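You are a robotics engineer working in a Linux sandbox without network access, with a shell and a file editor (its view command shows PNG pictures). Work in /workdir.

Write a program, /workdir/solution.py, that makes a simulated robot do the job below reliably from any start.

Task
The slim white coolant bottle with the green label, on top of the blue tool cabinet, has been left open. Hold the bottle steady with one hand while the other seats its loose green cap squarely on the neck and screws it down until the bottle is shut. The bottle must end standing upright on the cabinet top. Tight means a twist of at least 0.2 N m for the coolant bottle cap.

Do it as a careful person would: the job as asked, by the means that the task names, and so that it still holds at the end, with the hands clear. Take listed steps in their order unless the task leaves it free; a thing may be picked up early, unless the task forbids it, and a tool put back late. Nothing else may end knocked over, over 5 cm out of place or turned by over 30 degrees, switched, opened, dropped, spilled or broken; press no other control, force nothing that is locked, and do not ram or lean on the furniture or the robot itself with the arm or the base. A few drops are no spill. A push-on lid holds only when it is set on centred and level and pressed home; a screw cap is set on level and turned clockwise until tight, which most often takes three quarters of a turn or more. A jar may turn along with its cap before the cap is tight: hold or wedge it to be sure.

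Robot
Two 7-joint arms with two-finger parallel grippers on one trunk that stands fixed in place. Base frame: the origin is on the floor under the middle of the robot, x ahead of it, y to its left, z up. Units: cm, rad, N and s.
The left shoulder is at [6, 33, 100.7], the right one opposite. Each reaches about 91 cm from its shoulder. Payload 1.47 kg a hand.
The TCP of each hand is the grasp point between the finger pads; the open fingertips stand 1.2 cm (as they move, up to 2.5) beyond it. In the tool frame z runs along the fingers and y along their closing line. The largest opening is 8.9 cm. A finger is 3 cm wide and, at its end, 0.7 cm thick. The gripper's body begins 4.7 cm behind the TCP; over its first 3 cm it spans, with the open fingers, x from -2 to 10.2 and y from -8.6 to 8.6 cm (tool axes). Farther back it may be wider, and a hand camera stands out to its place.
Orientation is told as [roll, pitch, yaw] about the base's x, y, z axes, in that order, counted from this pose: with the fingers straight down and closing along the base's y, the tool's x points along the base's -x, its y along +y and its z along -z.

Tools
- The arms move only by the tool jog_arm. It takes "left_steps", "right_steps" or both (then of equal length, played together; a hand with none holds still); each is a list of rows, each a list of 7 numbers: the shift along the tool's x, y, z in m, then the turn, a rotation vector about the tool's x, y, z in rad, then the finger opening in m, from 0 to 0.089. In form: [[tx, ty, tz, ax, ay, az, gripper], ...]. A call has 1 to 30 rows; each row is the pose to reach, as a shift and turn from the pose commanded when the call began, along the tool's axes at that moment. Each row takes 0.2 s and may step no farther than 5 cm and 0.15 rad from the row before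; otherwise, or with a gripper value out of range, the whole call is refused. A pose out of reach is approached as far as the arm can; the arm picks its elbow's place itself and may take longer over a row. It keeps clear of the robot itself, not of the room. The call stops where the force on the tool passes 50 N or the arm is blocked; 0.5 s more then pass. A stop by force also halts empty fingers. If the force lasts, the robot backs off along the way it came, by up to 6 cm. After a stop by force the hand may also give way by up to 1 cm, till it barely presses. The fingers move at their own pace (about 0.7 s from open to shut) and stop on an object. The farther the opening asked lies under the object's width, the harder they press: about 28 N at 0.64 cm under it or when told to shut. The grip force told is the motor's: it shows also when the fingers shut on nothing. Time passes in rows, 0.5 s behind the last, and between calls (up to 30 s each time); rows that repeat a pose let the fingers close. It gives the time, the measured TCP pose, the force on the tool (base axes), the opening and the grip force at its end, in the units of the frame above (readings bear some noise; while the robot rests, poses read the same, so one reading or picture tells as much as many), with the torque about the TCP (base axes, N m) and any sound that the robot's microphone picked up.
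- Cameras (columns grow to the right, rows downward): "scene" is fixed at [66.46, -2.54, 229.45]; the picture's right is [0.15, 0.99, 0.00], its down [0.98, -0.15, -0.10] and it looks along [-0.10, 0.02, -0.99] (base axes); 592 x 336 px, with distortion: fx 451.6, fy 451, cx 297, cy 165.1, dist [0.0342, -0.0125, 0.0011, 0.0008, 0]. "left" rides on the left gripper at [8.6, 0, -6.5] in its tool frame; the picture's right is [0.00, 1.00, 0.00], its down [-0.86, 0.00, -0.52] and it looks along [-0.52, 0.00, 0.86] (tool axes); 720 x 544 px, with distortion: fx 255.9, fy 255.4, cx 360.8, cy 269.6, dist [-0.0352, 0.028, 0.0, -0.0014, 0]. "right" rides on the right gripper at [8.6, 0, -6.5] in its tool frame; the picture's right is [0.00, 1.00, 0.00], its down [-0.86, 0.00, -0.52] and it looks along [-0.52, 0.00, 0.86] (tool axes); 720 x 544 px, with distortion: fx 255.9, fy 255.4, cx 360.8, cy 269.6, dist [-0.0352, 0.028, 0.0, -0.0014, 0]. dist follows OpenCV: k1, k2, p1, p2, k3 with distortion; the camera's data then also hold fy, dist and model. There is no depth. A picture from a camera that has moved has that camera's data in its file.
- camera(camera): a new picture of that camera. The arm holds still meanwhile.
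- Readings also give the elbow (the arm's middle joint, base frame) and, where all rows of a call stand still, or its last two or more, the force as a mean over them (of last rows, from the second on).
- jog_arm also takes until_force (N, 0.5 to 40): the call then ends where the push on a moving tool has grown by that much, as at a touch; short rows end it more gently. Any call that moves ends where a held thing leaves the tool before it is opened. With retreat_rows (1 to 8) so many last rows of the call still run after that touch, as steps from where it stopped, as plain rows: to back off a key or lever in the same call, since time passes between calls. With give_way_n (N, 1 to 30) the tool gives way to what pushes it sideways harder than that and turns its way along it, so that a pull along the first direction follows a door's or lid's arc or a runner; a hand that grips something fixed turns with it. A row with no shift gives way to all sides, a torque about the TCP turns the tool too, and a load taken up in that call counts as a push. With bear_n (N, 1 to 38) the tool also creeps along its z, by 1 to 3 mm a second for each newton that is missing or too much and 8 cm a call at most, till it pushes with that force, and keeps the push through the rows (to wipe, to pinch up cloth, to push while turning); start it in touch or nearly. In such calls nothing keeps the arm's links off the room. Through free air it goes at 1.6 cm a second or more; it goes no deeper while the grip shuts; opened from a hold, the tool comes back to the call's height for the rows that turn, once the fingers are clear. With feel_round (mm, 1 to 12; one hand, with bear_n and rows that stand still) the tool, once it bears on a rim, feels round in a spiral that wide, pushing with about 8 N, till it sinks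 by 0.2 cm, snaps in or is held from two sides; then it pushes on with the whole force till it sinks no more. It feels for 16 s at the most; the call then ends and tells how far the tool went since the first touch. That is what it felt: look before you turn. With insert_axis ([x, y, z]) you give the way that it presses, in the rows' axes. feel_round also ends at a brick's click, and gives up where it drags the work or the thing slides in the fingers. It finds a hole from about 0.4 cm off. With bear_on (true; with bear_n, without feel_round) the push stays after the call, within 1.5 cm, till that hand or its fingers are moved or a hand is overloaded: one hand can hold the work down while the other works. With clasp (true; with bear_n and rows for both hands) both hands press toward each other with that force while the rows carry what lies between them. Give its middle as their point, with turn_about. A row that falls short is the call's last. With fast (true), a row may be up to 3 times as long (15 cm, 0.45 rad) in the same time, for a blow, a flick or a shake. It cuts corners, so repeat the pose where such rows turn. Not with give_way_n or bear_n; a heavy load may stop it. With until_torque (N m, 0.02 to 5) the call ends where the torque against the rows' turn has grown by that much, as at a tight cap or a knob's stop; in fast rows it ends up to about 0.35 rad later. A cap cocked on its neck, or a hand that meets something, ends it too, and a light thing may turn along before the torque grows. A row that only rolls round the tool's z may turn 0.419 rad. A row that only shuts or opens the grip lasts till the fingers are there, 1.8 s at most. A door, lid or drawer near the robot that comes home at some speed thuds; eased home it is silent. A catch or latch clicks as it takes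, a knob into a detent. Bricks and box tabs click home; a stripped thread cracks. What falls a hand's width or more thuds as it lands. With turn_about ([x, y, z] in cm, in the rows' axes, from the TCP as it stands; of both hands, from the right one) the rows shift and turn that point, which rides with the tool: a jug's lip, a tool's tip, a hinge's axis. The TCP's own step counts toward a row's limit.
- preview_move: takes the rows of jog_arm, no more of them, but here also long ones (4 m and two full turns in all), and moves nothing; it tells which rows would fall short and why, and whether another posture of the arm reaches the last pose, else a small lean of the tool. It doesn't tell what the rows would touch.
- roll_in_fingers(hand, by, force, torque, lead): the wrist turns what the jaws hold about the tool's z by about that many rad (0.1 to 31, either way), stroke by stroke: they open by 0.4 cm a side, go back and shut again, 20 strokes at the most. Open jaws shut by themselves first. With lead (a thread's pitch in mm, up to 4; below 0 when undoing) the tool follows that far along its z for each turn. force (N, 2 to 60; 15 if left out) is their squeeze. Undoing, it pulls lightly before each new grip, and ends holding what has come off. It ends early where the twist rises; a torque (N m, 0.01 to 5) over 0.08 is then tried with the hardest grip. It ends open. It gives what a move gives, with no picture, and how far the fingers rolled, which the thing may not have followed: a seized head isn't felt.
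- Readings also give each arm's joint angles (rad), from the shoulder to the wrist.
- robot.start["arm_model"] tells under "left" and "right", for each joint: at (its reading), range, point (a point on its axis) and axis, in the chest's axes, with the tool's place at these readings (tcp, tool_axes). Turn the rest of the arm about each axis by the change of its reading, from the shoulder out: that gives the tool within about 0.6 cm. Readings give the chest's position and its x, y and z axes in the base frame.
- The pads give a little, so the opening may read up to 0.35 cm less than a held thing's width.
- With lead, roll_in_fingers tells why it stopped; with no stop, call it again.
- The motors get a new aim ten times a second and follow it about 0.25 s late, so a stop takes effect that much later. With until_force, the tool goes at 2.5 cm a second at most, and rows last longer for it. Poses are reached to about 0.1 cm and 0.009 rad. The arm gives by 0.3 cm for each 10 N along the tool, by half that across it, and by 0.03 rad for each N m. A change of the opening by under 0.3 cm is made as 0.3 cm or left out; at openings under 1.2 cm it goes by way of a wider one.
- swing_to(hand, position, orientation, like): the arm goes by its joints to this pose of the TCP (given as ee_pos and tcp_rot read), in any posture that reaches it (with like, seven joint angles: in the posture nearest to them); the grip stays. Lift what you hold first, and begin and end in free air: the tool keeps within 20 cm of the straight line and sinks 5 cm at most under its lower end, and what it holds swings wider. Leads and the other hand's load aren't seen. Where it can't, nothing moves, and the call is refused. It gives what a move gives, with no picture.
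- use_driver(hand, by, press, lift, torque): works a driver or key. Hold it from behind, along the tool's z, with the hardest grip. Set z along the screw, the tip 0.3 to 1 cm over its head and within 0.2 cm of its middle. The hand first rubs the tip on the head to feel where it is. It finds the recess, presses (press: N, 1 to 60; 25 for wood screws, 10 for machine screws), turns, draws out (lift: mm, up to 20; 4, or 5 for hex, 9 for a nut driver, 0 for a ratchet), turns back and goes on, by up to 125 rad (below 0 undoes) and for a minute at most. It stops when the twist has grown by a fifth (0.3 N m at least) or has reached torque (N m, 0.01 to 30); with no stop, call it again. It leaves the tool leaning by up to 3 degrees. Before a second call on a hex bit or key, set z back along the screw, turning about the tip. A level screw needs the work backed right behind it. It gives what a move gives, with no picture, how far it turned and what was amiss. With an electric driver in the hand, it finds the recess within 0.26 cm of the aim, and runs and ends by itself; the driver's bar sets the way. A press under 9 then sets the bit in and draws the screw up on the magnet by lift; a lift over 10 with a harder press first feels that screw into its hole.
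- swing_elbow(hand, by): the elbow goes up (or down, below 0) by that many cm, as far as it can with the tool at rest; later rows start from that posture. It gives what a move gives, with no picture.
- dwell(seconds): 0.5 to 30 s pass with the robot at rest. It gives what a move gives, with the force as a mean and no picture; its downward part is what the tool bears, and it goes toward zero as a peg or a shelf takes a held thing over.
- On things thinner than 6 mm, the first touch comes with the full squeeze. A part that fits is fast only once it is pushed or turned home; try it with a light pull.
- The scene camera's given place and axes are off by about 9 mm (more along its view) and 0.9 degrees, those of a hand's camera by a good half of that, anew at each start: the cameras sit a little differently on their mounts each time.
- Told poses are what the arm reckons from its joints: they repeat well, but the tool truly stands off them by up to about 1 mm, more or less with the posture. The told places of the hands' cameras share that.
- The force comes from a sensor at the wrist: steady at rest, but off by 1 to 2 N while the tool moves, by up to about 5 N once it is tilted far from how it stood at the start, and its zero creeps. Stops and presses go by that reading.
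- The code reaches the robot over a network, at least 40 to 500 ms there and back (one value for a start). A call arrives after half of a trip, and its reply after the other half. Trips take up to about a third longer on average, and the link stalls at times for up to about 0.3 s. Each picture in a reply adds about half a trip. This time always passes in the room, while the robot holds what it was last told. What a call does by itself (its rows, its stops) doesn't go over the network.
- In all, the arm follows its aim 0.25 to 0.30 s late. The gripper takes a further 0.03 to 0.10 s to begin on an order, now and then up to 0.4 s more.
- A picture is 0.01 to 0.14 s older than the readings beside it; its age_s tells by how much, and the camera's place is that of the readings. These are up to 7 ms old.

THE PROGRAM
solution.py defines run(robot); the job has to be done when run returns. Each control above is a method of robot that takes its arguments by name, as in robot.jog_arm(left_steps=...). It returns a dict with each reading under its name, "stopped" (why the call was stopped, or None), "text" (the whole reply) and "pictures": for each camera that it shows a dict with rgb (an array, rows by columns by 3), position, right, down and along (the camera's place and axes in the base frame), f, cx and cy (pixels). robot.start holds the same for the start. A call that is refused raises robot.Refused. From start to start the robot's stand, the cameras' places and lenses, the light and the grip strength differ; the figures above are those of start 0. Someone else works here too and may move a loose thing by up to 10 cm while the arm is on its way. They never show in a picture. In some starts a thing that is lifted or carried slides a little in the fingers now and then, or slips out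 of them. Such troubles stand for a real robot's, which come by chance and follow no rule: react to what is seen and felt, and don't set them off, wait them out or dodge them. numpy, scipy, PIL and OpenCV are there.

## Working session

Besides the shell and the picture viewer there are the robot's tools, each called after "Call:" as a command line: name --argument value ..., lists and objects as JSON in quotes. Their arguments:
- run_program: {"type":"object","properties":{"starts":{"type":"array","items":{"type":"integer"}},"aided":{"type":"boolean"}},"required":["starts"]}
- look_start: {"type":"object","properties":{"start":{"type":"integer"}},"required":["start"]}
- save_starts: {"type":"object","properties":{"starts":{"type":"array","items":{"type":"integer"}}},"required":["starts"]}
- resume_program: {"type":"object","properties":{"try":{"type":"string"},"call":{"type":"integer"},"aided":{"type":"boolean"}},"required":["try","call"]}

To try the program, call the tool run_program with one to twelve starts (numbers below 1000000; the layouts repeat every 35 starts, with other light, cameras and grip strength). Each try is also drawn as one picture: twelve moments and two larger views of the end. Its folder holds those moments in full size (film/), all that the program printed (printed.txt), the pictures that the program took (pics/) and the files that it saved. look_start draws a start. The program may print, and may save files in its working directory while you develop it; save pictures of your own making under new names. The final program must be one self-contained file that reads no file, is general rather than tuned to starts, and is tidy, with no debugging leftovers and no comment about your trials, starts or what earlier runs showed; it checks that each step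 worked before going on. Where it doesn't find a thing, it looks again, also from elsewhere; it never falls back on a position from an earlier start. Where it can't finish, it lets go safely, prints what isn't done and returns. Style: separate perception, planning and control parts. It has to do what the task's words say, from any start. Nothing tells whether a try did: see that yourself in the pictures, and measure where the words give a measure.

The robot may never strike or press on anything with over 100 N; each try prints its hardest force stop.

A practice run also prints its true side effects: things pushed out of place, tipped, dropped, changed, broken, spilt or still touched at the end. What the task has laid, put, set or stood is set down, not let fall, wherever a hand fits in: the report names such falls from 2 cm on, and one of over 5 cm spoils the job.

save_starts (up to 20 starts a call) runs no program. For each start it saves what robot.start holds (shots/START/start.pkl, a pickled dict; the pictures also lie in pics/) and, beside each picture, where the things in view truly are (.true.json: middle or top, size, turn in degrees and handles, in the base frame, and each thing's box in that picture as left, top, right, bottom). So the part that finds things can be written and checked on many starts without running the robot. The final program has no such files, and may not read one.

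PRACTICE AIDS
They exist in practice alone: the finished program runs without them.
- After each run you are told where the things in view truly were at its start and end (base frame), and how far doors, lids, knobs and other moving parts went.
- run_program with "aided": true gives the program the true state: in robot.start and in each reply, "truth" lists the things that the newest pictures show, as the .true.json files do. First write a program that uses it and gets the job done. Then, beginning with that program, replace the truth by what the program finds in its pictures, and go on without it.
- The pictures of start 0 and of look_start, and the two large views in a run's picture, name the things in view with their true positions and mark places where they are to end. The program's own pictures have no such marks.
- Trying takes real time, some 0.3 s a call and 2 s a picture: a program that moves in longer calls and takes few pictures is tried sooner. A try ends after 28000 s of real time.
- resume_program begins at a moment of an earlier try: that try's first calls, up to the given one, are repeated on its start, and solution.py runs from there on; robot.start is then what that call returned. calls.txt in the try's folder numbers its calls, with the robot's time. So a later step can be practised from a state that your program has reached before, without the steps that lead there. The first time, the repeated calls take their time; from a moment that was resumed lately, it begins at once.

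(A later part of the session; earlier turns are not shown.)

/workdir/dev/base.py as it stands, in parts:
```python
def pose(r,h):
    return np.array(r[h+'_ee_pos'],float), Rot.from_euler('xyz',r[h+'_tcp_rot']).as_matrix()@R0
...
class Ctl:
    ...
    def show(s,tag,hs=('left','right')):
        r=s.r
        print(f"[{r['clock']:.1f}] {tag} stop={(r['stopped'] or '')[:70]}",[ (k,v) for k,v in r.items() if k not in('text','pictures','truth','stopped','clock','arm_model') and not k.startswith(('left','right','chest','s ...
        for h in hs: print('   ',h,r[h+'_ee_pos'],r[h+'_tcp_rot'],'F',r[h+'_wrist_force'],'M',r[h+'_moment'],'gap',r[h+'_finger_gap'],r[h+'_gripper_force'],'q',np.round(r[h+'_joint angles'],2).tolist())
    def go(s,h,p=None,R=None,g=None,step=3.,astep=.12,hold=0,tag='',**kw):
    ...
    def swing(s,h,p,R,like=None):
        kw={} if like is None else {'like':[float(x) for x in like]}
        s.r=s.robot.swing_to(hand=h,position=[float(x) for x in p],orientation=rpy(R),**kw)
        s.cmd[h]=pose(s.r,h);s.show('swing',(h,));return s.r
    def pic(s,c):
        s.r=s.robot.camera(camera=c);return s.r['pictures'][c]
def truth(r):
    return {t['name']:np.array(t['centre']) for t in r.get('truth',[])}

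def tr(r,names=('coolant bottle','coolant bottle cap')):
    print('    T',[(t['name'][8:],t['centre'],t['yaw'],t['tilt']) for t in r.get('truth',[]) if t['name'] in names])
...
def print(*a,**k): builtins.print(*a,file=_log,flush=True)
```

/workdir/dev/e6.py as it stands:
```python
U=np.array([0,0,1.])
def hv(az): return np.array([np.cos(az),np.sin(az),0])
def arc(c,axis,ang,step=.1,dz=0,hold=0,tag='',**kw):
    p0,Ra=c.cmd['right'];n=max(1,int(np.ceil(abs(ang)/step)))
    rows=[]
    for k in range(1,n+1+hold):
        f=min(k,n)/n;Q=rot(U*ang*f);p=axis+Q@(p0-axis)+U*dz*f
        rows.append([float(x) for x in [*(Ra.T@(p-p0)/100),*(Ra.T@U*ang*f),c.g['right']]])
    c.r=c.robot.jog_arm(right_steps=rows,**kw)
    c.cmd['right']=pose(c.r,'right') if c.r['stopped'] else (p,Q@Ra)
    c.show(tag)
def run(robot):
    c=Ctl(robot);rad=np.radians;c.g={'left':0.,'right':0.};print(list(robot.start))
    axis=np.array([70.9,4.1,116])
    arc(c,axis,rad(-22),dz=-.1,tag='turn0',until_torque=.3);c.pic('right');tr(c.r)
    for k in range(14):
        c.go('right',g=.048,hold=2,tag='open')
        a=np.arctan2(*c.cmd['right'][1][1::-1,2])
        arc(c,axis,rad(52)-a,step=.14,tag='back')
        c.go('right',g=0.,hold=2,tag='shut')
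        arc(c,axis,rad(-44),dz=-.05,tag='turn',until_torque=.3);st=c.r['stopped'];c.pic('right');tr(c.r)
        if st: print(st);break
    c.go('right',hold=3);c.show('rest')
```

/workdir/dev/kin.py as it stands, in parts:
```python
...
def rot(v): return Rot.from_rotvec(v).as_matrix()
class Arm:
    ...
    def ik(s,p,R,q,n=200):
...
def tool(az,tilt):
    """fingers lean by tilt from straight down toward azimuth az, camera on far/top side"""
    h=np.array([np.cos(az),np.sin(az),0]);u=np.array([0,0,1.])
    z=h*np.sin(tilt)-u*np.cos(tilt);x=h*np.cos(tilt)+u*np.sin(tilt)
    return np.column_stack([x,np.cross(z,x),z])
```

```bash
cd /workdir; d=$(ls -d runs/* | tail -1); cat $d/log.txt | sed "s/bottle//g; s/ q \[.*//; s/('', [^)]*),//" | grep -v -E "chest|elbow|joint|ee_pos|tcp_rot"| cut -c1-200
```

```text
[95.1] 0 stop= 
    left [70.65, 4.29, 104.47] [0.04, 1.541, 2.485] F [0.2, 1.4, -1.0] M [-0.11, -0.23, -0.2] gap 7.1 24.4
    right [70.44, 3.36, 117.51] [-0.003, 0.96, -2.241] F [1.7, -1.5, 3.3] M [0.0, 0.1, 0.05] gap 3.71 24.8
15 -142.7 R [0.05, 0.15, 0.23] [2.7, -1.2, 3.5] L -0.41 [-0.7, 1.0, -1.0] 3.71 24.4 None None

17 -145.6 R [0.18, 0.23, 0.22] [2.5, -0.7, 2.3] L -0.39 [-1.5, 0.8, -1.0] 3.71 25.4 None None
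    T [ (' cap', [70.8, 4.1, 115.4], -123.0, 0)]
19 -147.3 R [0.21, 0.32, 0.25] [1.9, -0.8, 3.8] L -0.44 [-1.0, 0.9, -0.9] 3.71 25.2 None None

21 -149.4 R [0.31, 0.23, 0.32] [2.0, -0.4, 3.3] L -0.46 [-0.1, 0.5, -0.9] 3.71 24.9 None None

23 -151.3 R [0.25, 0.14, 0.35] [2.0, -0.7, 3.8] L -0.49 [-0.4, 0.5, -0.8] 3.71 24.8 None None
    T [ (' cap', [70.8, 4.1, 115.4], -128.0, 0)]
25 -153.1 R [0.22, 0.14, 0.33] [2.3, 0.2, 2.1] L -0.54 [-0.7, 0.3, -0.7] 3.71 24.7 None None

27 -155.1 R [0.24, 0.1, 0.34] [2.4, -0.1, 0.8] L -0.52 [-0.9, 0.2, -0.7] 3.71 24.6 None None

29 -157.1 R [0.26, 0.14, 0.32] [2.0, 0.3, 1.0] L -0.5 [-0.6, 0.0, -0.4] 3.71 24.7 None None
    T [ (' cap', [70.8, 4.1, 115.4], -133.0, 1)]
31 -159.4 R [0.25, 0.15, 0.34] [1.5, -0.2, 1.3] L -0.51 [-0.4, -0.1, -0.4] 3.71 24.8 None None

33 -161.0 R [0.24, 0.19, 0.37] [1.0, 0.1, 3.0] L -0.54 [0.5, -0.4, -0.1] 3.71 25.1 None None

35 -162.5 R [0.11, 0.16, 0.54] [1.9, -0.4, 3.8] L -0.75 [0.0, -0.3, -0.6] 3.71 25.0 None None
    T [ (' cap', [70.8, 4.1, 115.4], -138.0, 0)]
37 -164.0 R [0.09, 0.13, 0.67] [1.5, -0.3, 3.7] L -0.85 [-0.3, -0.4, 0.0] 3.67 24.9 None None

39 -166.0 R [0.0, 0.21, 0.8] [0.9, -0.4, 2.5] L -1.0 [0.2, -0.2, 0.0] 3.67 24.5 None None

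41 -168.4 R [0.19, 0.19, 0.62] [1.1, 0.4, 1.5] L -0.81 [0.3, 0.3, -0.6] 3.67 24.7 None None
    T [ (' cap', [70.8, 4.1, 115.4], -140.0, 0)]
43 -170.5 R [0.25, 0.2, 0.57] [-0.2, 1.3, 2.2] L -0.73 [1.1, -1.6, -0.6] 3.71 24.7 None None

45 -173.1 R [0.33, 0.18, 0.46] [0.4, 1.5, 1.5] L -0.68 [1.1, -0.7, -0.7] 3.71 25.0 None None

47 -174.8 R [0.22, 0.13, 0.48] [1.0, 0.8, 3.2] L -0.69 [-0.1, -0.6, -0.6] 3.71 25.3 None None
    T [ (' cap', [70.9, 4.0, 115.4], -146.0, 0)]
clock: 123.9
left_wrist_force: [-0.4, -0.7, -0.7]
left_mean force: [-0.41, -0.75, -0.63]
left_moment: [-0.07, -0.07, -0.67]
left_finger_gap: 6.86
left_gripper_force: 20.1
right_wrist_force: [1.6, 1.0, 3.8]
right_mean force: [1.5, 0.88, 3.87]
right_moment: [0.25, 0.05, 0.44]
right_finger_gap: 3.71
right_gripper_force: 25.2
```

```bash
cd /workdir; sed -n 24,31p runs/007_start6/calls.txt | tr '\n' ';'
python3 - <<'EOF'
s=open('dev/e6.py').read()
s=s[:s.index('def run')]+'''def run(robot):
    c=Ctl(robot);rad=np.radians;c.g={'left':0.,'right':0.};c.show=lambda *a:None
    p0,R=c.cmd['right'];h=hv(rad(30));n=hv(rad(120))
    for name,d in [('.5h',.5*h),('.5n',.5*n),('-.4h',-.4*h),('.3n',.3*n),('.3h',.3*h),('-.2n',-.2*n),('.2h',.2*h),('.1h',.1*h)]:
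        c.go('right',p0+d,R,hold=1);f0=np.array(c.r['right_wrist_force']);m0=np.array(c.r['right_moment'])
        c.go('right',p0+d-[0,0,2],step=.1,until_force=5);r=c.r;c.pic('right')
        print(name,np.round(np.array(r['right_ee_pos'])-p0,2),np.round(np.array(r['right_wrist_force'])-f0,1),np.round(np.array(r['right_moment'])-m0,2),r.get('heard'),r['right_finger_gap'],end='');tr(c.r)
        p=c.cmd['right'][0]
        c.go('right',np.r_[p[:2],p0[2]],step=.3,until_force=6)
        if c.r['stopped']: print('stuck',c.r['stopped'],c.r['right_ee_pos']);c.pic('right');tr(c.r);break
'''
open('dev/e8.py','w').write(s)
EOF
cat dev/kin.py dev/base.py dev/e8.py > solution.py
```

```text
24 35.8 s camera;25 37.3 s jog_arm;26 37.5 s camera;27 39.2 s jog_arm;28 39.4 s camera;29 39.7 s camera;30 44.3 s jog_arm;31 44.5 s camera;
```

Call:
resume_program --try "007_start6" --call 27 --aided true

```text
start 6: the program ran to its end; ended at 87 s after 33 calls; force stops 0; side effects: coolant is still touched; coolant/cap is still touched; picture: runs/010_start6/film.png
truly, at the start (base frame, cm): coolant bottle middle [70.9, 4.1, 105.9], turned 135.0 degrees; coolant bottle cap middle [60.1, -6.4, 96.8], turned 135.0 degrees
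truly, at the end (base frame, cm): coolant bottle middle [70.9, 4.1, 106.0], turned 135.0 degrees; coolant bottle cap middle [70.9, 4.1, 115.7], turned 135.0 degrees; measuring jug middle [79.9, 7.8, 103.2], turned -125.0 degrees; top tool cabinet drawer middle [78.0, 6.9, 86.3], slid to 0.0 (shut 0.0, open 37.5); folded cleaning cloth middle [76.7, -17.3, 97.0], turned 135.0 degrees; second tool cabinet drawer middle [78.0, 6.9, 75.5], slid to 0.0 (shut 0.0, open 37.5); deionised water jug middle [102.5, 7.8, 109.4], turned -155.0 degrees; mixing paddle middle [88.7, -22.3, 96.6], turned -135.0 degrees; third tool cabinet drawer middle [78.0, 6.9, 64.7], slid to 0.0 (shut 0.0, open 37.5)
truly, parts that move: top tool cabinet drawer slides from 0 (shut) to 375 (open) mm: 0 at the start, 0 to 0 on the way, 0 at the end; second tool cabinet drawer slides from 0 (shut) to 375 (open) mm: 0 at the start, 0 to 0 on the way, 0 at the end; third tool cabinet drawer slides from 0 (shut) to 375 (open) mm: 0 at the start, 0 to 0 on the way, 0 at the end
```

```bash
cd /workdir; d=$(ls -d runs/* | tail -1); cat $d/log.txt | sed "s/bottle//g; s/ q \[.*//" | cut -c1-220
```

```text
.5h [ 0.42  0.26 -0.43] [ 0.1 -0.2  1.1] [0.02 0.   0.03] None 3.71
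    T [('', [70.9, 4.1, 105.9], 135.0, 0), (' cap', [71.3, 4.3, 116.6], 135.0, 0)]
.5n [-0.2   0.38 -0.43] [-0.3 -0.1  0.6] [ 0.03 -0.07  0.  ] None 3.71
    T [('', [70.9, 4.1, 105.9], 135.0, 0), (' cap', [70.7, 4.4, 116.6], 135.0, 0)]
-.4h [-0.28 -0.11 -0.39] [0.4 0.2 1.5] [0.   0.01 0.03] None 3.71
    T [('', [70.9, 4.1, 105.9], 135.0, 0), (' cap', [70.6, 3.9, 116.6], 135.0, 0)]
.3n [-0.13  0.21 -0.41] [0.4 0.1 1. ] [0.01 0.03 0.05] None 3.71
    T [('', [70.9, 4.1, 105.9], 135.0, 0), (' cap', [70.8, 4.2, 116.6], 135.0, 0)]
.3h [ 0.21  0.19 -0.41] [0.1 0.4 1.5] [-0.05  0.02 -0.01] None 3.71
    T [('', [70.9, 4.1, 105.9], 135.0, 0), (' cap', [71.1, 4.2, 116.6], 134.0, 0)]
-.2n [ 0.05 -0.24 -0.44] [ 0.2 -0.1  1.3] [-0.02  0.02 -0.01] None 3.71
    T [('', [70.9, 4.1, 105.9], 135.0, 0), (' cap', [71.0, 3.8, 116.6], 135.0, 0)]
.2h [ 0.3   0.16 -0.42] [ 0.3 -0.2  1.3] [-0.01  0.06  0.05] None 3.71
    T [('', [70.9, 4.1, 105.9], 135.0, 0), (' cap', [71.2, 4.2, 116.6], 135.0, 1)]
.1h [ 0.03  0.05 -1.36] [0.  0.5 0.8] [-0.01  0.    0.01] None 3.71
    T [('', [70.9, 4.1, 105.9], 135.0, 0), (' cap', [70.9, 4.1, 115.6], 135.0, 0)]
stuck stopped in row 4 (right hand): the force on the tool changed by as much as was asked; the commanded pose now lies on the row's line, as far along as the tool got [70.28, 3.69, 117.86]
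    T [('', [70.9, 4.1, 106.0], 135.0, 0), (' cap', [70.9, 4.1, 115.7], 135.0, 0)]
```

```bash
cd /workdir; python3 - <<'EOF'
s=open('dev/e6.py').read()
s=s[:s.index('def run')]+'''def run(robot):
    c=Ctl(robot);rad=np.radians;c.g={'left':0.,'right':0.};c.show=lambda *a:None
    p0,R=c.cmd['right'];h=hv(rad(30));n=hv(rad(120));axis=np.array([70.9,4.1,116])
    for name,d in [('.2h',.2*h),('.3n',.3*n),('-.3h',-.3*h),('-.2n',-.2*n),('.4h',.4*h),('.5n',.5*n)]:
        c.go('right',p0+d,R,hold=1)
        c.go('right',p0+d-[0,0,2],step=.1,until_force=3);r=c.r
        print(name,np.round(np.array(r['right_ee_pos'])-p0,2),r['clock'])
        r=c.go('right',hold=1,bear_n=6,feel_round=5,insert_axis=[float(x) for x in R.T@-U])
        print('  ',np.round(np.array(r['right_ee_pos'])-p0,2),r['clock'],r['right_wrist_force'],r['stopped'],[l for l in r['text'].split('\\n') if not l.startswith(('left','right','chest','clock'))]);c.pic('right');tr(c.r)
        c.cmd['right']=pose(c.r,'right')
        for k in range(2):
            p=c.cmd['right'][0]
            c.go('right',np.r_[p[:2],p0[2]],step=.1,until_force=4)
            if not c.r['stopped']:break
            print('   stuck',np.round(np.array(c.r['right_ee_pos'])-p0,2),c.r['right_wrist_force']);arc(c,axis,rad(12),dz=.1)
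        else:
            c.pic('right');tr(c.r);break
'''
open('dev/e8.py','w').write(s)
EOF
cat dev/kin.py dev/base.py dev/e8.py > solution.py
```

```text
(no output)
```

Call:
resume_program --try "007_start6" --call 27 --aided true

```text
start 6: the program crashed; ended at 49 s after 4 calls; force stops 0; side effects: coolant is still touched; coolant/cap is still touched; picture: runs/011_start6/film.png
truly, at the start (base frame, cm): coolant bottle middle [70.9, 4.1, 105.9], turned 135.0 degrees; coolant bottle cap middle [60.1, -6.4, 96.8], turned 135.0 degrees
truly, at the end (base frame, cm): coolant bottle middle [70.9, 4.2, 105.9], turned 135.0 degrees; coolant bottle cap middle [70.9, 4.2, 115.7], turned 135.0 degrees; measuring jug middle [79.9, 7.8, 103.2], turned -125.0 degrees; top tool cabinet drawer middle [78.0, 6.9, 86.3], slid to 0.0 (shut 0.0, open 37.5); folded cleaning cloth middle [76.7, -17.3, 97.0], turned 135.0 degrees; deionised water jug middle [102.5, 7.8, 109.4], turned -155.0 degrees; mixing paddle middle [88.7, -22.3, 96.6], turned -135.0 degrees
truly, parts that move: top tool cabinet drawer slides from 0 (shut) to 375 (open) mm: 0 at the start, 0 to 0 on the way, 0 at the end
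Traceback (most recent call last):
  File "solution.py", line 91, in run
    c.cmd['right']=pose(c.r,'right')
                   ~~~~^^^^^^^^^^^^^
  File "solution.py", line 34, in pose
    return np.array(r[h+'_ee_pos'],float), Rot.from_euler('xyz',r[h+'_tcp_rot']).as_matrix()@R0
                    ~^^^^^^^^^^^^^
KeyError: 'right_ee_pos'
```

```bash
cd /workdir; d=$(ls -d runs/* | tail -1); cat $d/log.txt | sed "s/bottle//g; s/ q \[.*//" | cut -c1-420
```

```text
.2h [ 0.17  0.07 -0.42] 42.9
   [-0.08  0.21 -1.34] 48.9 [1.2, -1.1, 1.6] stopped in row 2 (right hand): it sank and bears again, or is held from two sides; the commanded pose is now the measured one ['the right tool went since the first touch: [-0.24, 0.17, -0.93]', 'stopped in row 2 (right hand): it sank and bears again, or is held from two sides; the commanded pose is now the measured one']
    T [('', [70.9, 4.2, 105.9], 135.0, 0), (' cap', [70.9, 4.2, 115.7], 135.0, 0)]
```

```bash
cd /workdir; sed -i "s/        c.cmd\['right'\]=pose(c.r,'right')$//; s/('.2h',.2\*h),//; s/,\[l for l in r\['text'\].*\]);c.pic/,r.get('the right tool went since the first touch'));c.pic/" dev/e8.py; cat dev/kin.py dev/base.py dev/e8.py > solution.py
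```

```text
(no output)
```

Call:
resume_program --try "007_start6" --call 27 --aided true

```text
start 6: the program ran to its end; ended at 156 s after 33 calls; force stops 0; side effects: coolant is still touched; coolant/cap is still touched; picture: runs/012_start6/film.png
truly, at the start (base frame, cm): coolant bottle middle [70.9, 4.1, 105.9], turned 135.0 degrees; coolant bottle cap middle [60.1, -6.4, 96.8], turned 135.0 degrees
truly, at the end (base frame, cm): coolant bottle middle [70.7, 4.3, 105.9], turned 134.0 degrees; coolant bottle cap middle [70.0, 3.8, 116.6], turned 103.0 degrees; measuring jug middle [79.9, 7.8, 103.2], turned -125.0 degrees; top tool cabinet drawer middle [78.0, 6.9, 86.3], slid to 0.0 (shut 0.0, open 37.5); folded cleaning cloth middle [76.7, -17.3, 97.0], turned 135.0 degrees; deionised water jug middle [102.5, 7.8, 109.4], turned -155.0 degrees; mixing paddle middle [88.7, -22.3, 96.6], turned -135.0 degrees
truly, parts that move: top tool cabinet drawer slides from 0 (shut) to 375 (open) mm: 0 at the start, 0 to 0 on the way, 0 at the end
```

```bash
cd /workdir; d=$(ls -d runs/* | tail -1); cat $d/log.txt | sed "s/bottle//g; s/ q \[.*//; s/the commanded pose is now the measured one//" | cut -c1-320
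```

```text
.3n [-0.13  0.27 -0.41] 42.9
   [ 0.04 -0.07 -1.39] 50.7 [1.0, -0.7, 0.7] stopped in row 2 (right hand): it sank and bears again, or is held from two sides;  [0.16, -0.3, -0.93]
    T [('', [70.9, 4.0, 105.9], 135.0, 0), (' cap', [70.9, 4.0, 115.7], 135.0, 0)]
   stuck [ 0.07  0.   -1.36] [0.4, -1.0, 0.5]
-.3h [-0.34 -0.23 -0.42] 61.6
   [ 0.12 -0.09 -1.34] 76.8 [0.9, -0.1, 1.0] stopped in row 2 (right hand): it sank and bears again, or is held from two sides;  [0.47, 0.16, -0.9]
    T [('', [70.9, 4.0, 105.9], 135.0, 1), (' cap', [71.0, 3.9, 115.7], 129.0, 1)]
   stuck [ 0.17 -0.05 -1.34] [0.6, -0.6, 0.8]
-.2n [ 0.08 -0.26 -0.4 ] 87.7
   [ 0.26  0.14 -1.33] 94.5 [0.9, -0.2, 1.4] stopped in row 2 (right hand): it sank and bears again, or is held from two sides;  [0.21, 0.38, -0.91]
    T [('', [70.9, 4.0, 105.9], 135.0, 0), (' cap', [70.9, 4.0, 115.7], 120.0, 0)]
   stuck [ 0.29  0.16 -1.33] [0.0, -0.7, 0.3]
.4h [ 0.32  0.12 -1.3 ] 107.5
   [ 0.11  0.54 -1.3 ] 124.9 [4.1, -6.2, 7.5] None [-0.17, 0.39, 0.02]
    T [('', [70.8, 4.3, 105.9], 135.0, 1), (' cap', [70.7, 4.4, 115.7], 110.0, 1)]
   stuck [ 0.1   0.58 -1.3 ] [0.8, -0.5, 1.7]
.5n [-0.29  0.42 -0.3 ] 136.4
   [-0.53 -0.11 -0.35] 153.8 [3.6, -0.7, 6.6] None [-0.29, -0.51, -0.05]
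    T [('', [70.7, 4.3, 105.9], 134.0, 1), (' cap', [70.1, 3.8, 116.6], 103.0, 1)]
```

```bash
cd /workdir; python3 - <<'EOF'
from PIL import Image
import numpy as np
P='runs/007_start6/pics/'
W=Image.new('RGB',(1600,800))
L=[(P+'030_right.png',(310,235,430,355)),(P+'027_right.png',(270,125,370,225)),(P+'021_left.png',(310,20,430,140)),(P+'002_right.png',(270,130,370,230))]
for k,(f,b) in enumerate(L):
    im=Image.open(f).crop(b).resize((400,400),Image.BICUBIC);W.paste(im,(400*k,0))
    a=np.array(im).astype(float);g=a[...,1]-(a[...,0]+a[...,2])/2
    W.paste(Image.fromarray(np.clip(g*4+40,0,255).astype('uint8')),(400*k,400))
W.save('dev/m.png')
EOF
```

```text
(no output)
```

View /workdir/dev/m.png

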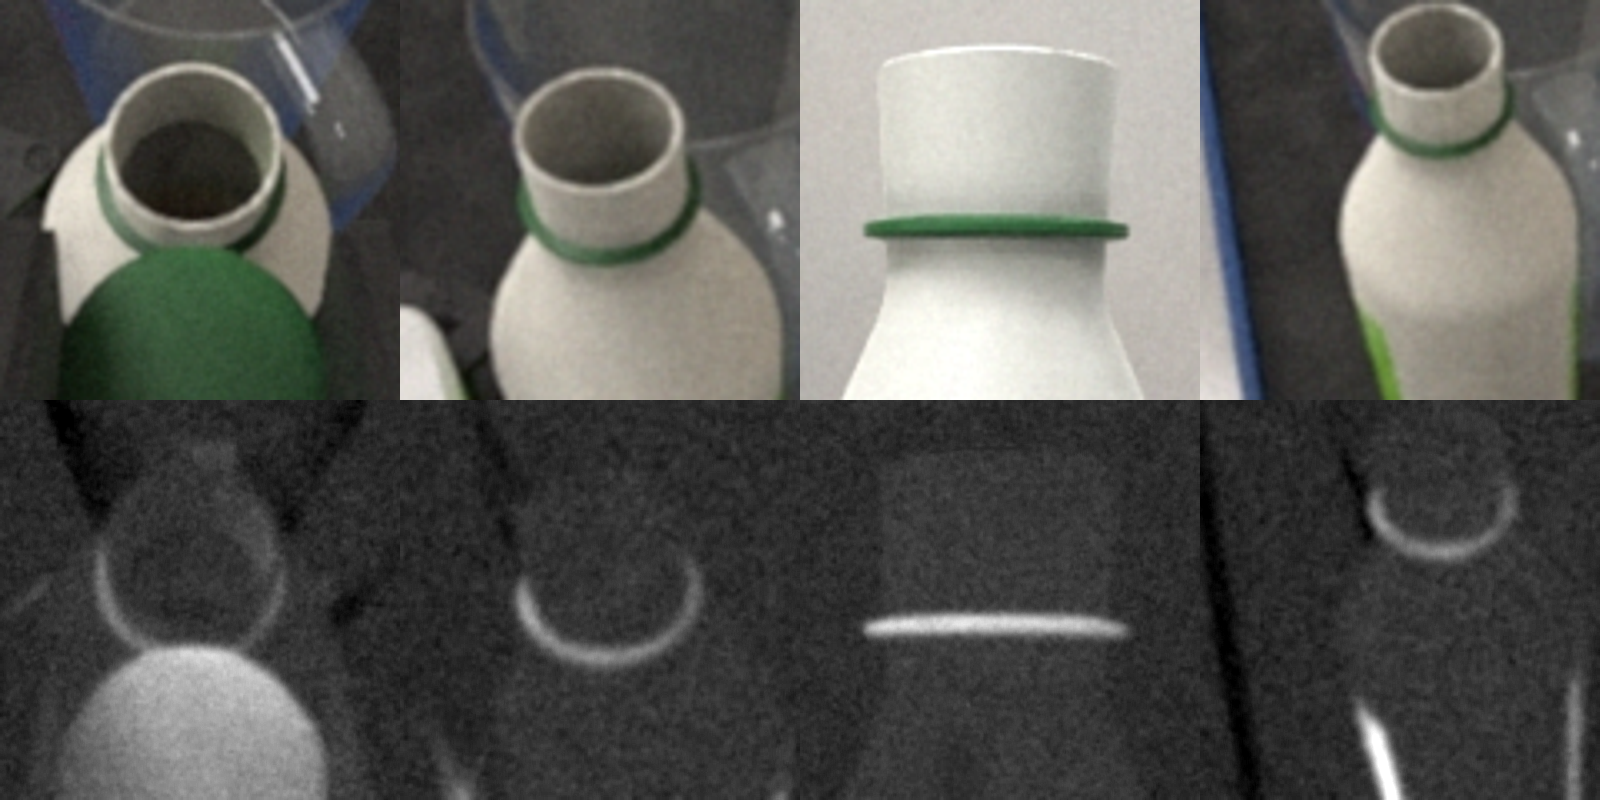

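```bash
cd /workdir; python3 - <<'EOF'
s=open('dev/e6.py').read()
s=s[:s.index('def run')]+'''def capt(c):
    c.pic('right');t=[t for t in c.r['truth'] if t['name'].endswith('cap')][0];print('    cap',t['centre'],t['yaw'],t['tilt']);return np.array(t['centre'])
def run(robot):
    c=Ctl(robot);T=truth(robot.start);rad=np.radians;show=c.show;c.show=lambda *a:None
    b=T['coolant bottle'];cap=b+[-10.8,-10.5,-9.1];home=cap.copy()
    az=rad(30);tl=rad(55);Rr=tool(az,tl)
    ar=Arm(robot.start,'right');q0=ar.at.copy();q0[6]+=np.pi
    p=cap+[0,0,22]-8*Rr[:,2];q,e=ar.ik(p,Rr,q0)
    c.swing('right',p,Rr,q);cap=capt(c)
    for paz,sgn in [(30,-1),(0,-1),(70,1),(-40,-1),(70,-1),(0,1)]:
        c.go('right',cap+[-2,-1,7],Rr,g=.05);cap=capt(c)
        g=np.r_[cap[:2],99.0]-0.75*hv(az)
        c.go('right',g+[0,0,2]);c.go('right',g,step=.5,until_force=4)
        c.go('right',g=0.,hold=3);pg,Rg=c.cmd['right'];loc=Rg.T@(cap-pg)
        c.go('right',pg+[-1,-1,4])
        raz=rad(0);Rf=tool(raz,rad(35))@rot([0,0,np.pi])
        mid=Rg@rot([0,0,-np.pi/2])
        c.go('right',pg+[-1,-1,10],tool(rad(15),rad(40))@rot([0,0,-np.pi/2]))
        tgt=np.r_[home[:2],97.9]-Rf@loc
        c.go('right',tgt+[0,0,3],Rf);show('flipped',('right',))
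        c.go('right',tgt-[0,0,.4],step=.2,until_force=3);show('down',('right',));capt(c)
        c.go('right',g=.05,hold=3);c.go('right',c.cmd['right'][0]+[-1,0,6]);capt(c)
        c.go('right',tgt+[-2,0,10],tool(rad(15),rad(40))@rot([0,0,-np.pi/2]))
        Rp=tool(rad(paz),rad(40))
        c.go('right',tgt+[-4,0,8],Rp,g=.089);cap=capt(c)
        d=sgn*hv(raz);corner=Rp@np.array([-1.5,0,2.5])
        a=np.r_[cap[:2],98.9]-d*3.0-corner
        c.go('right',a+[0,0,3],g=0.,hold=2);capt(c);c.go('right',a,step=.5,until_force=4)
        c.go('right',a+d*1.2,step=.4,until_force=6)
        c.go('right',a+d*4.2+[0,0,.7],step=.3,until_force=8);print('push',paz,sgn,c.r['stopped'],c.r.get('heard'))
        c.go('right',c.cmd['right'][0]+[-1,0,6],g=.089);cap=capt(c)
        if cap[2]>97.2:break
'''
open('dev/e9.py','w').write(s)
EOF
cat dev/kin.py dev/base.py dev/e9.py > solution.py
```

```text
(no output)
```

Call:
run_program --starts '[6]' --aided true

```text
start 6: the program ran to its end; ended at 85 s after 48 calls; force stops 0; side effects: coolant/cap tipped; picture: runs/013_start6/film.png
truly, at the start (base frame, cm): coolant bottle middle [70.9, 4.1, 105.9], turned 135.0 degrees; coolant bottle cap middle [60.1, -6.4, 96.8], turned 135.0 degrees
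truly, at the end (base frame, cm): coolant bottle middle [70.9, 4.1, 105.9], turned 135.0 degrees; coolant bottle cap middle [57.7, -6.2, 97.9], turned 91.0 degrees; folded cleaning cloth middle [76.7, -17.3, 97.0], turned 135.0 degrees; measuring jug middle [79.9, 7.8, 103.2], turned -125.0 degrees; top tool cabinet drawer middle [78.0, 6.9, 86.3], slid to 0.0 (shut 0.0, open 37.5); mixing paddle middle [88.7, -22.3, 96.6], turned -135.0 degrees; second tool cabinet drawer middle [78.0, 6.9, 75.5], slid to 0.0 (shut 0.0, open 37.5)
truly, parts that move: top tool cabinet drawer slides from 0 (shut) to 375 (open) mm: 0 at the start, 0 to 0 on the way, 0 at the end; second tool cabinet drawer slides from 0 (shut) to 375 (open) mm: 0 at the start, 0 to 0 on the way, 0 at the end; third tool cabinet drawer slides from 0 (shut) to 375 (open) mm: 0 at the start, 0 to 0 on the way, 0 at the end
```

```bash
cd /workdir; d=$(ls -d runs/* | tail -1); cat $d/log.txt | uniq | sed "s/bottle//g; s/ F .*gap/ gap/" | cut -c1-180
```

```text
    cap [60.1, -6.4, 96.8] 135.0 0
[19.2] flipped stop= 
    right [58.04, -6.48, 101.6] [-0.003, -0.616, -0.002] gap 3.71 25.1 q [1.8, 0.12, -1.29, 2.08, -0.39, 0.53, -2.31]
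[23.3] down stop=stopped in row 17 (right hand): the force on the tool changed by as mu 
    right [58.08, -6.47, 98.95] [-0.005, -0.616, 0.0] gap 3.71 25.2 q [1.74, 0.19, -1.25, 2.12, -0.3, 0.44, -2.36]
    cap [60.0, -6.5, 98.1] -91.0 90
    cap [60.1, -7.4, 97.9] -91.0 90
push 30 -1 None None
    cap [57.3, -6.9, 96.8] -65.0 180
[59.2] flipped stop= 
    right [57.94, -6.41, 101.65] [0.003, -0.614, -0.004] gap 3.71 24.9 q [2.35, -0.19, -1.74, 2.04, -0.84, 0.69, -2.02]
[63.3] down stop=stopped in row 17 (right hand): the force on the tool changed by as mu 
    right [57.88, -6.47, 98.98] [0.002, -0.612, -0.001] gap 3.71 24.8 q [2.44, -0.24, -1.83, 2.06, -0.95, 0.67, -1.93]
    cap [60.0, -6.4, 98.1] 90.0 90
    cap [59.9, -6.2, 97.9] 90.0 90
push 0 -1 None None
    cap [57.7, -6.2, 97.9] 91.0 88
```

```bash
cd /workdir; python3 - <<'EOF'
s=open('dev/e9.py').read()
s=s.replace("[(30,-1),(0,-1),(70,1),(-40,-1),(70,-1),(0,1)]","[(75,-1),(75,-1),(50,-1),(50,-1),(30,-1),(30,-1)]")
s=s.replace("raz=rad(0)","raz=rad(-15)")
s=s.replace("a=np.r_[cap[:2],98.9]-d*3.0-corner","a=np.r_[cap[:2],99.0]-d*3.0-corner")
s=s.replace("""        c.go('right',a+d*1.2,step=.4,until_force=6)
        c.go('right',a+d*4.2+[0,0,.7],step=.3,until_force=8);""","""        c.go('right',a+d*1.3,step=.4,until_force=6)
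        c.go('right',a+d*2.8+[0,0,.55],step=.3,until_force=8);capt(c)
        c.go('right',a+d*4.6+[0,0,.55],step=.3,until_force=8);""")
s=s.replace("        tgt=np.r_[home[:2],97.9]","        tgt=np.r_[home[:2]+[1,-1],97.9]").replace("show('flipped',('right',))","pass").replace("show('down',('right',));","")
open('dev/e9.py','w').write(s)
EOF
cat dev/kin.py dev/base.py dev/e9.py > solution.py
```

```text
(no output)
```

Call:
run_program --starts '[6]' --aided true

```text
start 6: the program ran to its end; ended at 249 s after 152 calls; force stops 0; side effects: coolant/cap tipped; picture: runs/014_start6/film.png
truly, at the start (base frame, cm): coolant bottle middle [70.9, 4.1, 105.9], turned 135.0 degrees; coolant bottle cap middle [60.1, -6.4, 96.8], turned 135.0 degrees
truly, at the end (base frame, cm): coolant bottle middle [70.9, 4.1, 105.9], turned 135.0 degrees; coolant bottle cap middle [57.8, -6.9, 97.9], turned 75.0 degrees; folded cleaning cloth middle [76.7, -17.3, 97.0], turned 135.0 degrees; measuring jug middle [79.9, 7.8, 103.2], turned -125.0 degrees; top tool cabinet drawer middle [78.0, 6.9, 86.3], slid to 0.0 (shut 0.0, open 37.5); mixing paddle middle [88.7, -22.3, 96.6], turned -135.0 degrees; second tool cabinet drawer middle [78.0, 6.9, 75.5], slid to 0.0 (shut 0.0, open 37.5)
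truly, parts that move: top tool cabinet drawer slides from 0 (shut) to 375 (open) mm: 0 at the start, 0 to 0 on the way, 0 at the end; second tool cabinet drawer slides from 0 (shut) to 375 (open) mm: 0 at the start, 0 to 0 on the way, 0 at the end; third tool cabinet drawer slides from 0 (shut) to 375 (open) mm: 0 at the start, 0 to 0 on the way, 0 at the end
```

```bash
cd /workdir; d=$(ls -d runs/* | tail -1); cat $d/log.txt | uniq | sed "s/bottle//g; s/ F .*gap/ gap/" | cut -c1-180
```

```text
    cap [60.1, -6.4, 96.8] 135.0 0
    cap [61.0, -7.4, 98.1] -105.0 90
    cap [60.9, -7.8, 97.9] -105.0 90
    cap [58.6, -7.4, 96.8] -97.0 180
push 75 -1 None None
    cap [58.6, -7.4, 96.8] -97.0 180
    cap [60.9, -7.3, 98.1] 75.0 91
    cap [60.6, -7.5, 97.9] 75.0 90
    cap [59.8, -7.4, 98.0] 97.0 71
push 75 -1 None None
    cap [59.1, -7.2, 96.8] 126.0 0
    cap [60.9, -7.4, 98.1] -105.0 89
    cap [60.9, -7.4, 97.9] -105.0 90
    cap [58.8, -6.8, 96.8] -114.0 180
push 50 -1 None None
    cap [58.8, -6.8, 96.8] -114.0 180
    cap [60.8, -7.3, 98.1] 75.0 90
    cap [60.8, -7.2, 97.9] 73.0 90
    cap [59.8, -7.1, 98.0] 87.0 79
push 50 -1 None None
    cap [58.4, -6.8, 96.8] 125.0 0
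    cap [61.0, -7.4, 98.0] -105.0 90
    cap [61.0, -7.7, 97.9] -105.0 90
    cap [58.4, -7.2, 96.8] -96.0 180
push 30 -1 None None
    cap [58.4, -7.2, 96.8] -96.0 180
    cap [60.8, -7.4, 98.0] 75.0 91
    cap [60.8, -7.4, 97.9] 75.0 90
    cap [59.8, -6.7, 97.9] 76.0 87
push 30 -1 None None
    cap [57.8, -6.9, 97.9] 75.0 90
```

```bash
cd /workdir; python3 - <<'EOF'
s=open('dev/e6.py').read()
s=s[:s.index('def run')]+'''def run(robot):
    c=Ctl(robot);rad=np.radians;c.g={'left':0.,'right':0.};c.show=lambda *a:None
    p0,R=c.cmd['right'];h=hv(rad(30));n=hv(rad(120));axis=np.array([70.9,4.1,116]);cb=np.array([70.9,4.1,116.2])
    for name,v in [('3n',3*n),('6n',6*n),('-6h',-6*h),('10n',10*n),('-14n',-14*n)]:
        Q=rot(rad(v));p=cb+Q@(p0-cb)+[0,0,.4]
        c.go('right',p,Q@R,hold=1)
        r=c.go('right',p-[0,0,2.4],step=.1,until_force=3);d=np.array(r['right_ee_pos'])-p
        print(name,np.round(d,2));c.pic('right');tr(c.r)
        if d[2]>-1.2:
            r=c.go('right',hold=1,bear_n=6,feel_round=5,insert_axis=[float(x) for x in (Q@R).T@-U]);c.cmd['right']=pose(r,'right')
            print('  ',np.round(np.array(r['right_ee_pos'])-p,2),r['right_wrist_force'],(r['stopped'] or '')[:60]);c.pic('right');tr(c.r)
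        arc(c,axis,rad(-15),dz=-.1);print('   turn',c.r['right_moment'],c.r['left_moment'],c.r.get('heard'));c.pic('right');tr(c.r);arc(c,axis,rad(15),dz=.1)
        for k in range(3):
            p=c.cmd['right'][0]
            c.go('right',np.r_[p[:2],p0[2]+.5],step=.1,until_force=4)
            if not c.r['stopped']:break
            print('   stuck',np.round(np.array(c.r['right_ee_pos'])-p0,2),c.r['right_wrist_force']);arc(c,axis,rad(8),dz=.1)
        else:
            c.pic('right');tr(c.r);break
        c.go('right',p0+[0,0,.4],R);c.pic('right');tr(c.r)
'''
open('dev/e8.py','w').write(s)
EOF
cat dev/kin.py dev/base.py dev/e8.py > solution.py
```

```text
(no output)
```

Call:
resume_program --try "007_start6" --call 27 --aided true

```text
start 6: the program ran to its end; ended at 154 s after 55 calls; force stops 0; side effects: coolant is still touched; coolant/cap is still touched; picture: runs/015_start6/film.png
truly, at the start (base frame, cm): coolant bottle middle [70.9, 4.1, 105.9], turned 135.0 degrees; coolant bottle cap middle [60.1, -6.4, 96.8], turned 135.0 degrees
truly, at the end (base frame, cm): coolant bottle middle [70.9, 3.9, 105.9], turned 134.0 degrees; coolant bottle cap middle [70.9, 4.1, 117.4], turned 132.0 degrees; measuring jug middle [79.9, 7.8, 103.2], turned -125.0 degrees; top tool cabinet drawer middle [78.0, 6.9, 86.3], slid to 0.0 (shut 0.0, open 37.5); folded cleaning cloth middle [76.7, -17.3, 97.0], turned 135.0 degrees; deionised water jug middle [102.5, 7.8, 109.4], turned -155.0 degrees; mixing paddle middle [88.7, -22.3, 96.6], turned -135.0 degrees
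truly, parts that move: top tool cabinet drawer slides from 0 (shut) to 375 (open) mm: 0 at the start, 0 to 0 on the way, 0 at the end
```

```bash
cd /workdir; d=$(ls -d runs/* | tail -1); cat $d/log.txt | sed "s/bottle//g; s/('', [^)]*),//" | cut -c1-200
```

```text
3n [-0.02  0.05 -1.74]
    T [ (' cap', [70.9, 4.1, 115.7], 135.0, 0)]
   turn [0.34, 0.35, 0.04] [-0.19, -0.08, -0.2] None
    T [ (' cap', [71.0, 4.0, 115.6], 120.0, 0)]
   stuck [ 0.17  0.18 -1.31] [0.3, 0.8, -0.9]
    T [ (' cap', [70.9, 3.9, 117.4], 134.0, 3)]
6n [ 0.05 -0.05 -1.72]
    T [ (' cap', [71.0, 4.1, 115.7], 134.0, 0)]
   turn [0.3, 0.31, 0.03] [-0.1, -0.11, -0.19] None
    T [ (' cap', [71.0, 3.9, 115.6], 119.0, 0)]
   stuck [ 0.29  0.1  -1.25] [-0.1, 0.9, -1.4]
    T [ (' cap', [70.9, 4.0, 117.4], 133.0, 6)]
-6h [ 0.02 -0.07 -1.52]
    T [ (' cap', [70.9, 4.1, 115.9], 133.0, 9)]
   turn [0.11, 0.32, 0.02] [-0.02, -0.25, -0.23] None
    T [ (' cap', [70.8, 4.0, 115.9], 119.0, 9)]
   stuck [-0.17  0.27 -1.13] [0.3, -0.9, 0.1]
    T [ (' cap', [70.9, 4.0, 117.4], 133.0, 6)]
10n [ 0.01 -0.05 -0.78]
    T [ (' cap', [71.1, 4.1, 116.6], 133.0, 4)]
   [ 0.03 -0.37 -1.73] [-1.7, 3.6, 7.0] 
    T [ (' cap', [71.1, 3.8, 115.7], 134.0, 0)]
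   turn [0.25, 0.16, 0.03] [0.24, -0.17, -0.18] None
    T [ (' cap', [71.0, 3.7, 115.6], 119.0, 0)]
    T [ (' cap', [71.2, 3.6, 116.8], 132.0, 8)]
-14n [ 0.16 -0.48 -0.17]
    T [ (' cap', [70.9, 3.4, 117.2], 131.0, 22)]
   [-0.19 -0.14 -1.48] [0.5, -0.3, 3.2] stopped in row 2 (right hand): it sank and bears again, or i
    T [ (' cap', [70.6, 3.8, 115.9], 131.0, 23)]
   turn [-0.07, 0.24, -0.03] [-0.08, -0.17, -0.19] None
    T [ (' cap', [70.6, 3.9, 115.8], 116.0, 23)]
    T [ (' cap', [71.0, 4.0, 117.4], 132.0, 8)]
```

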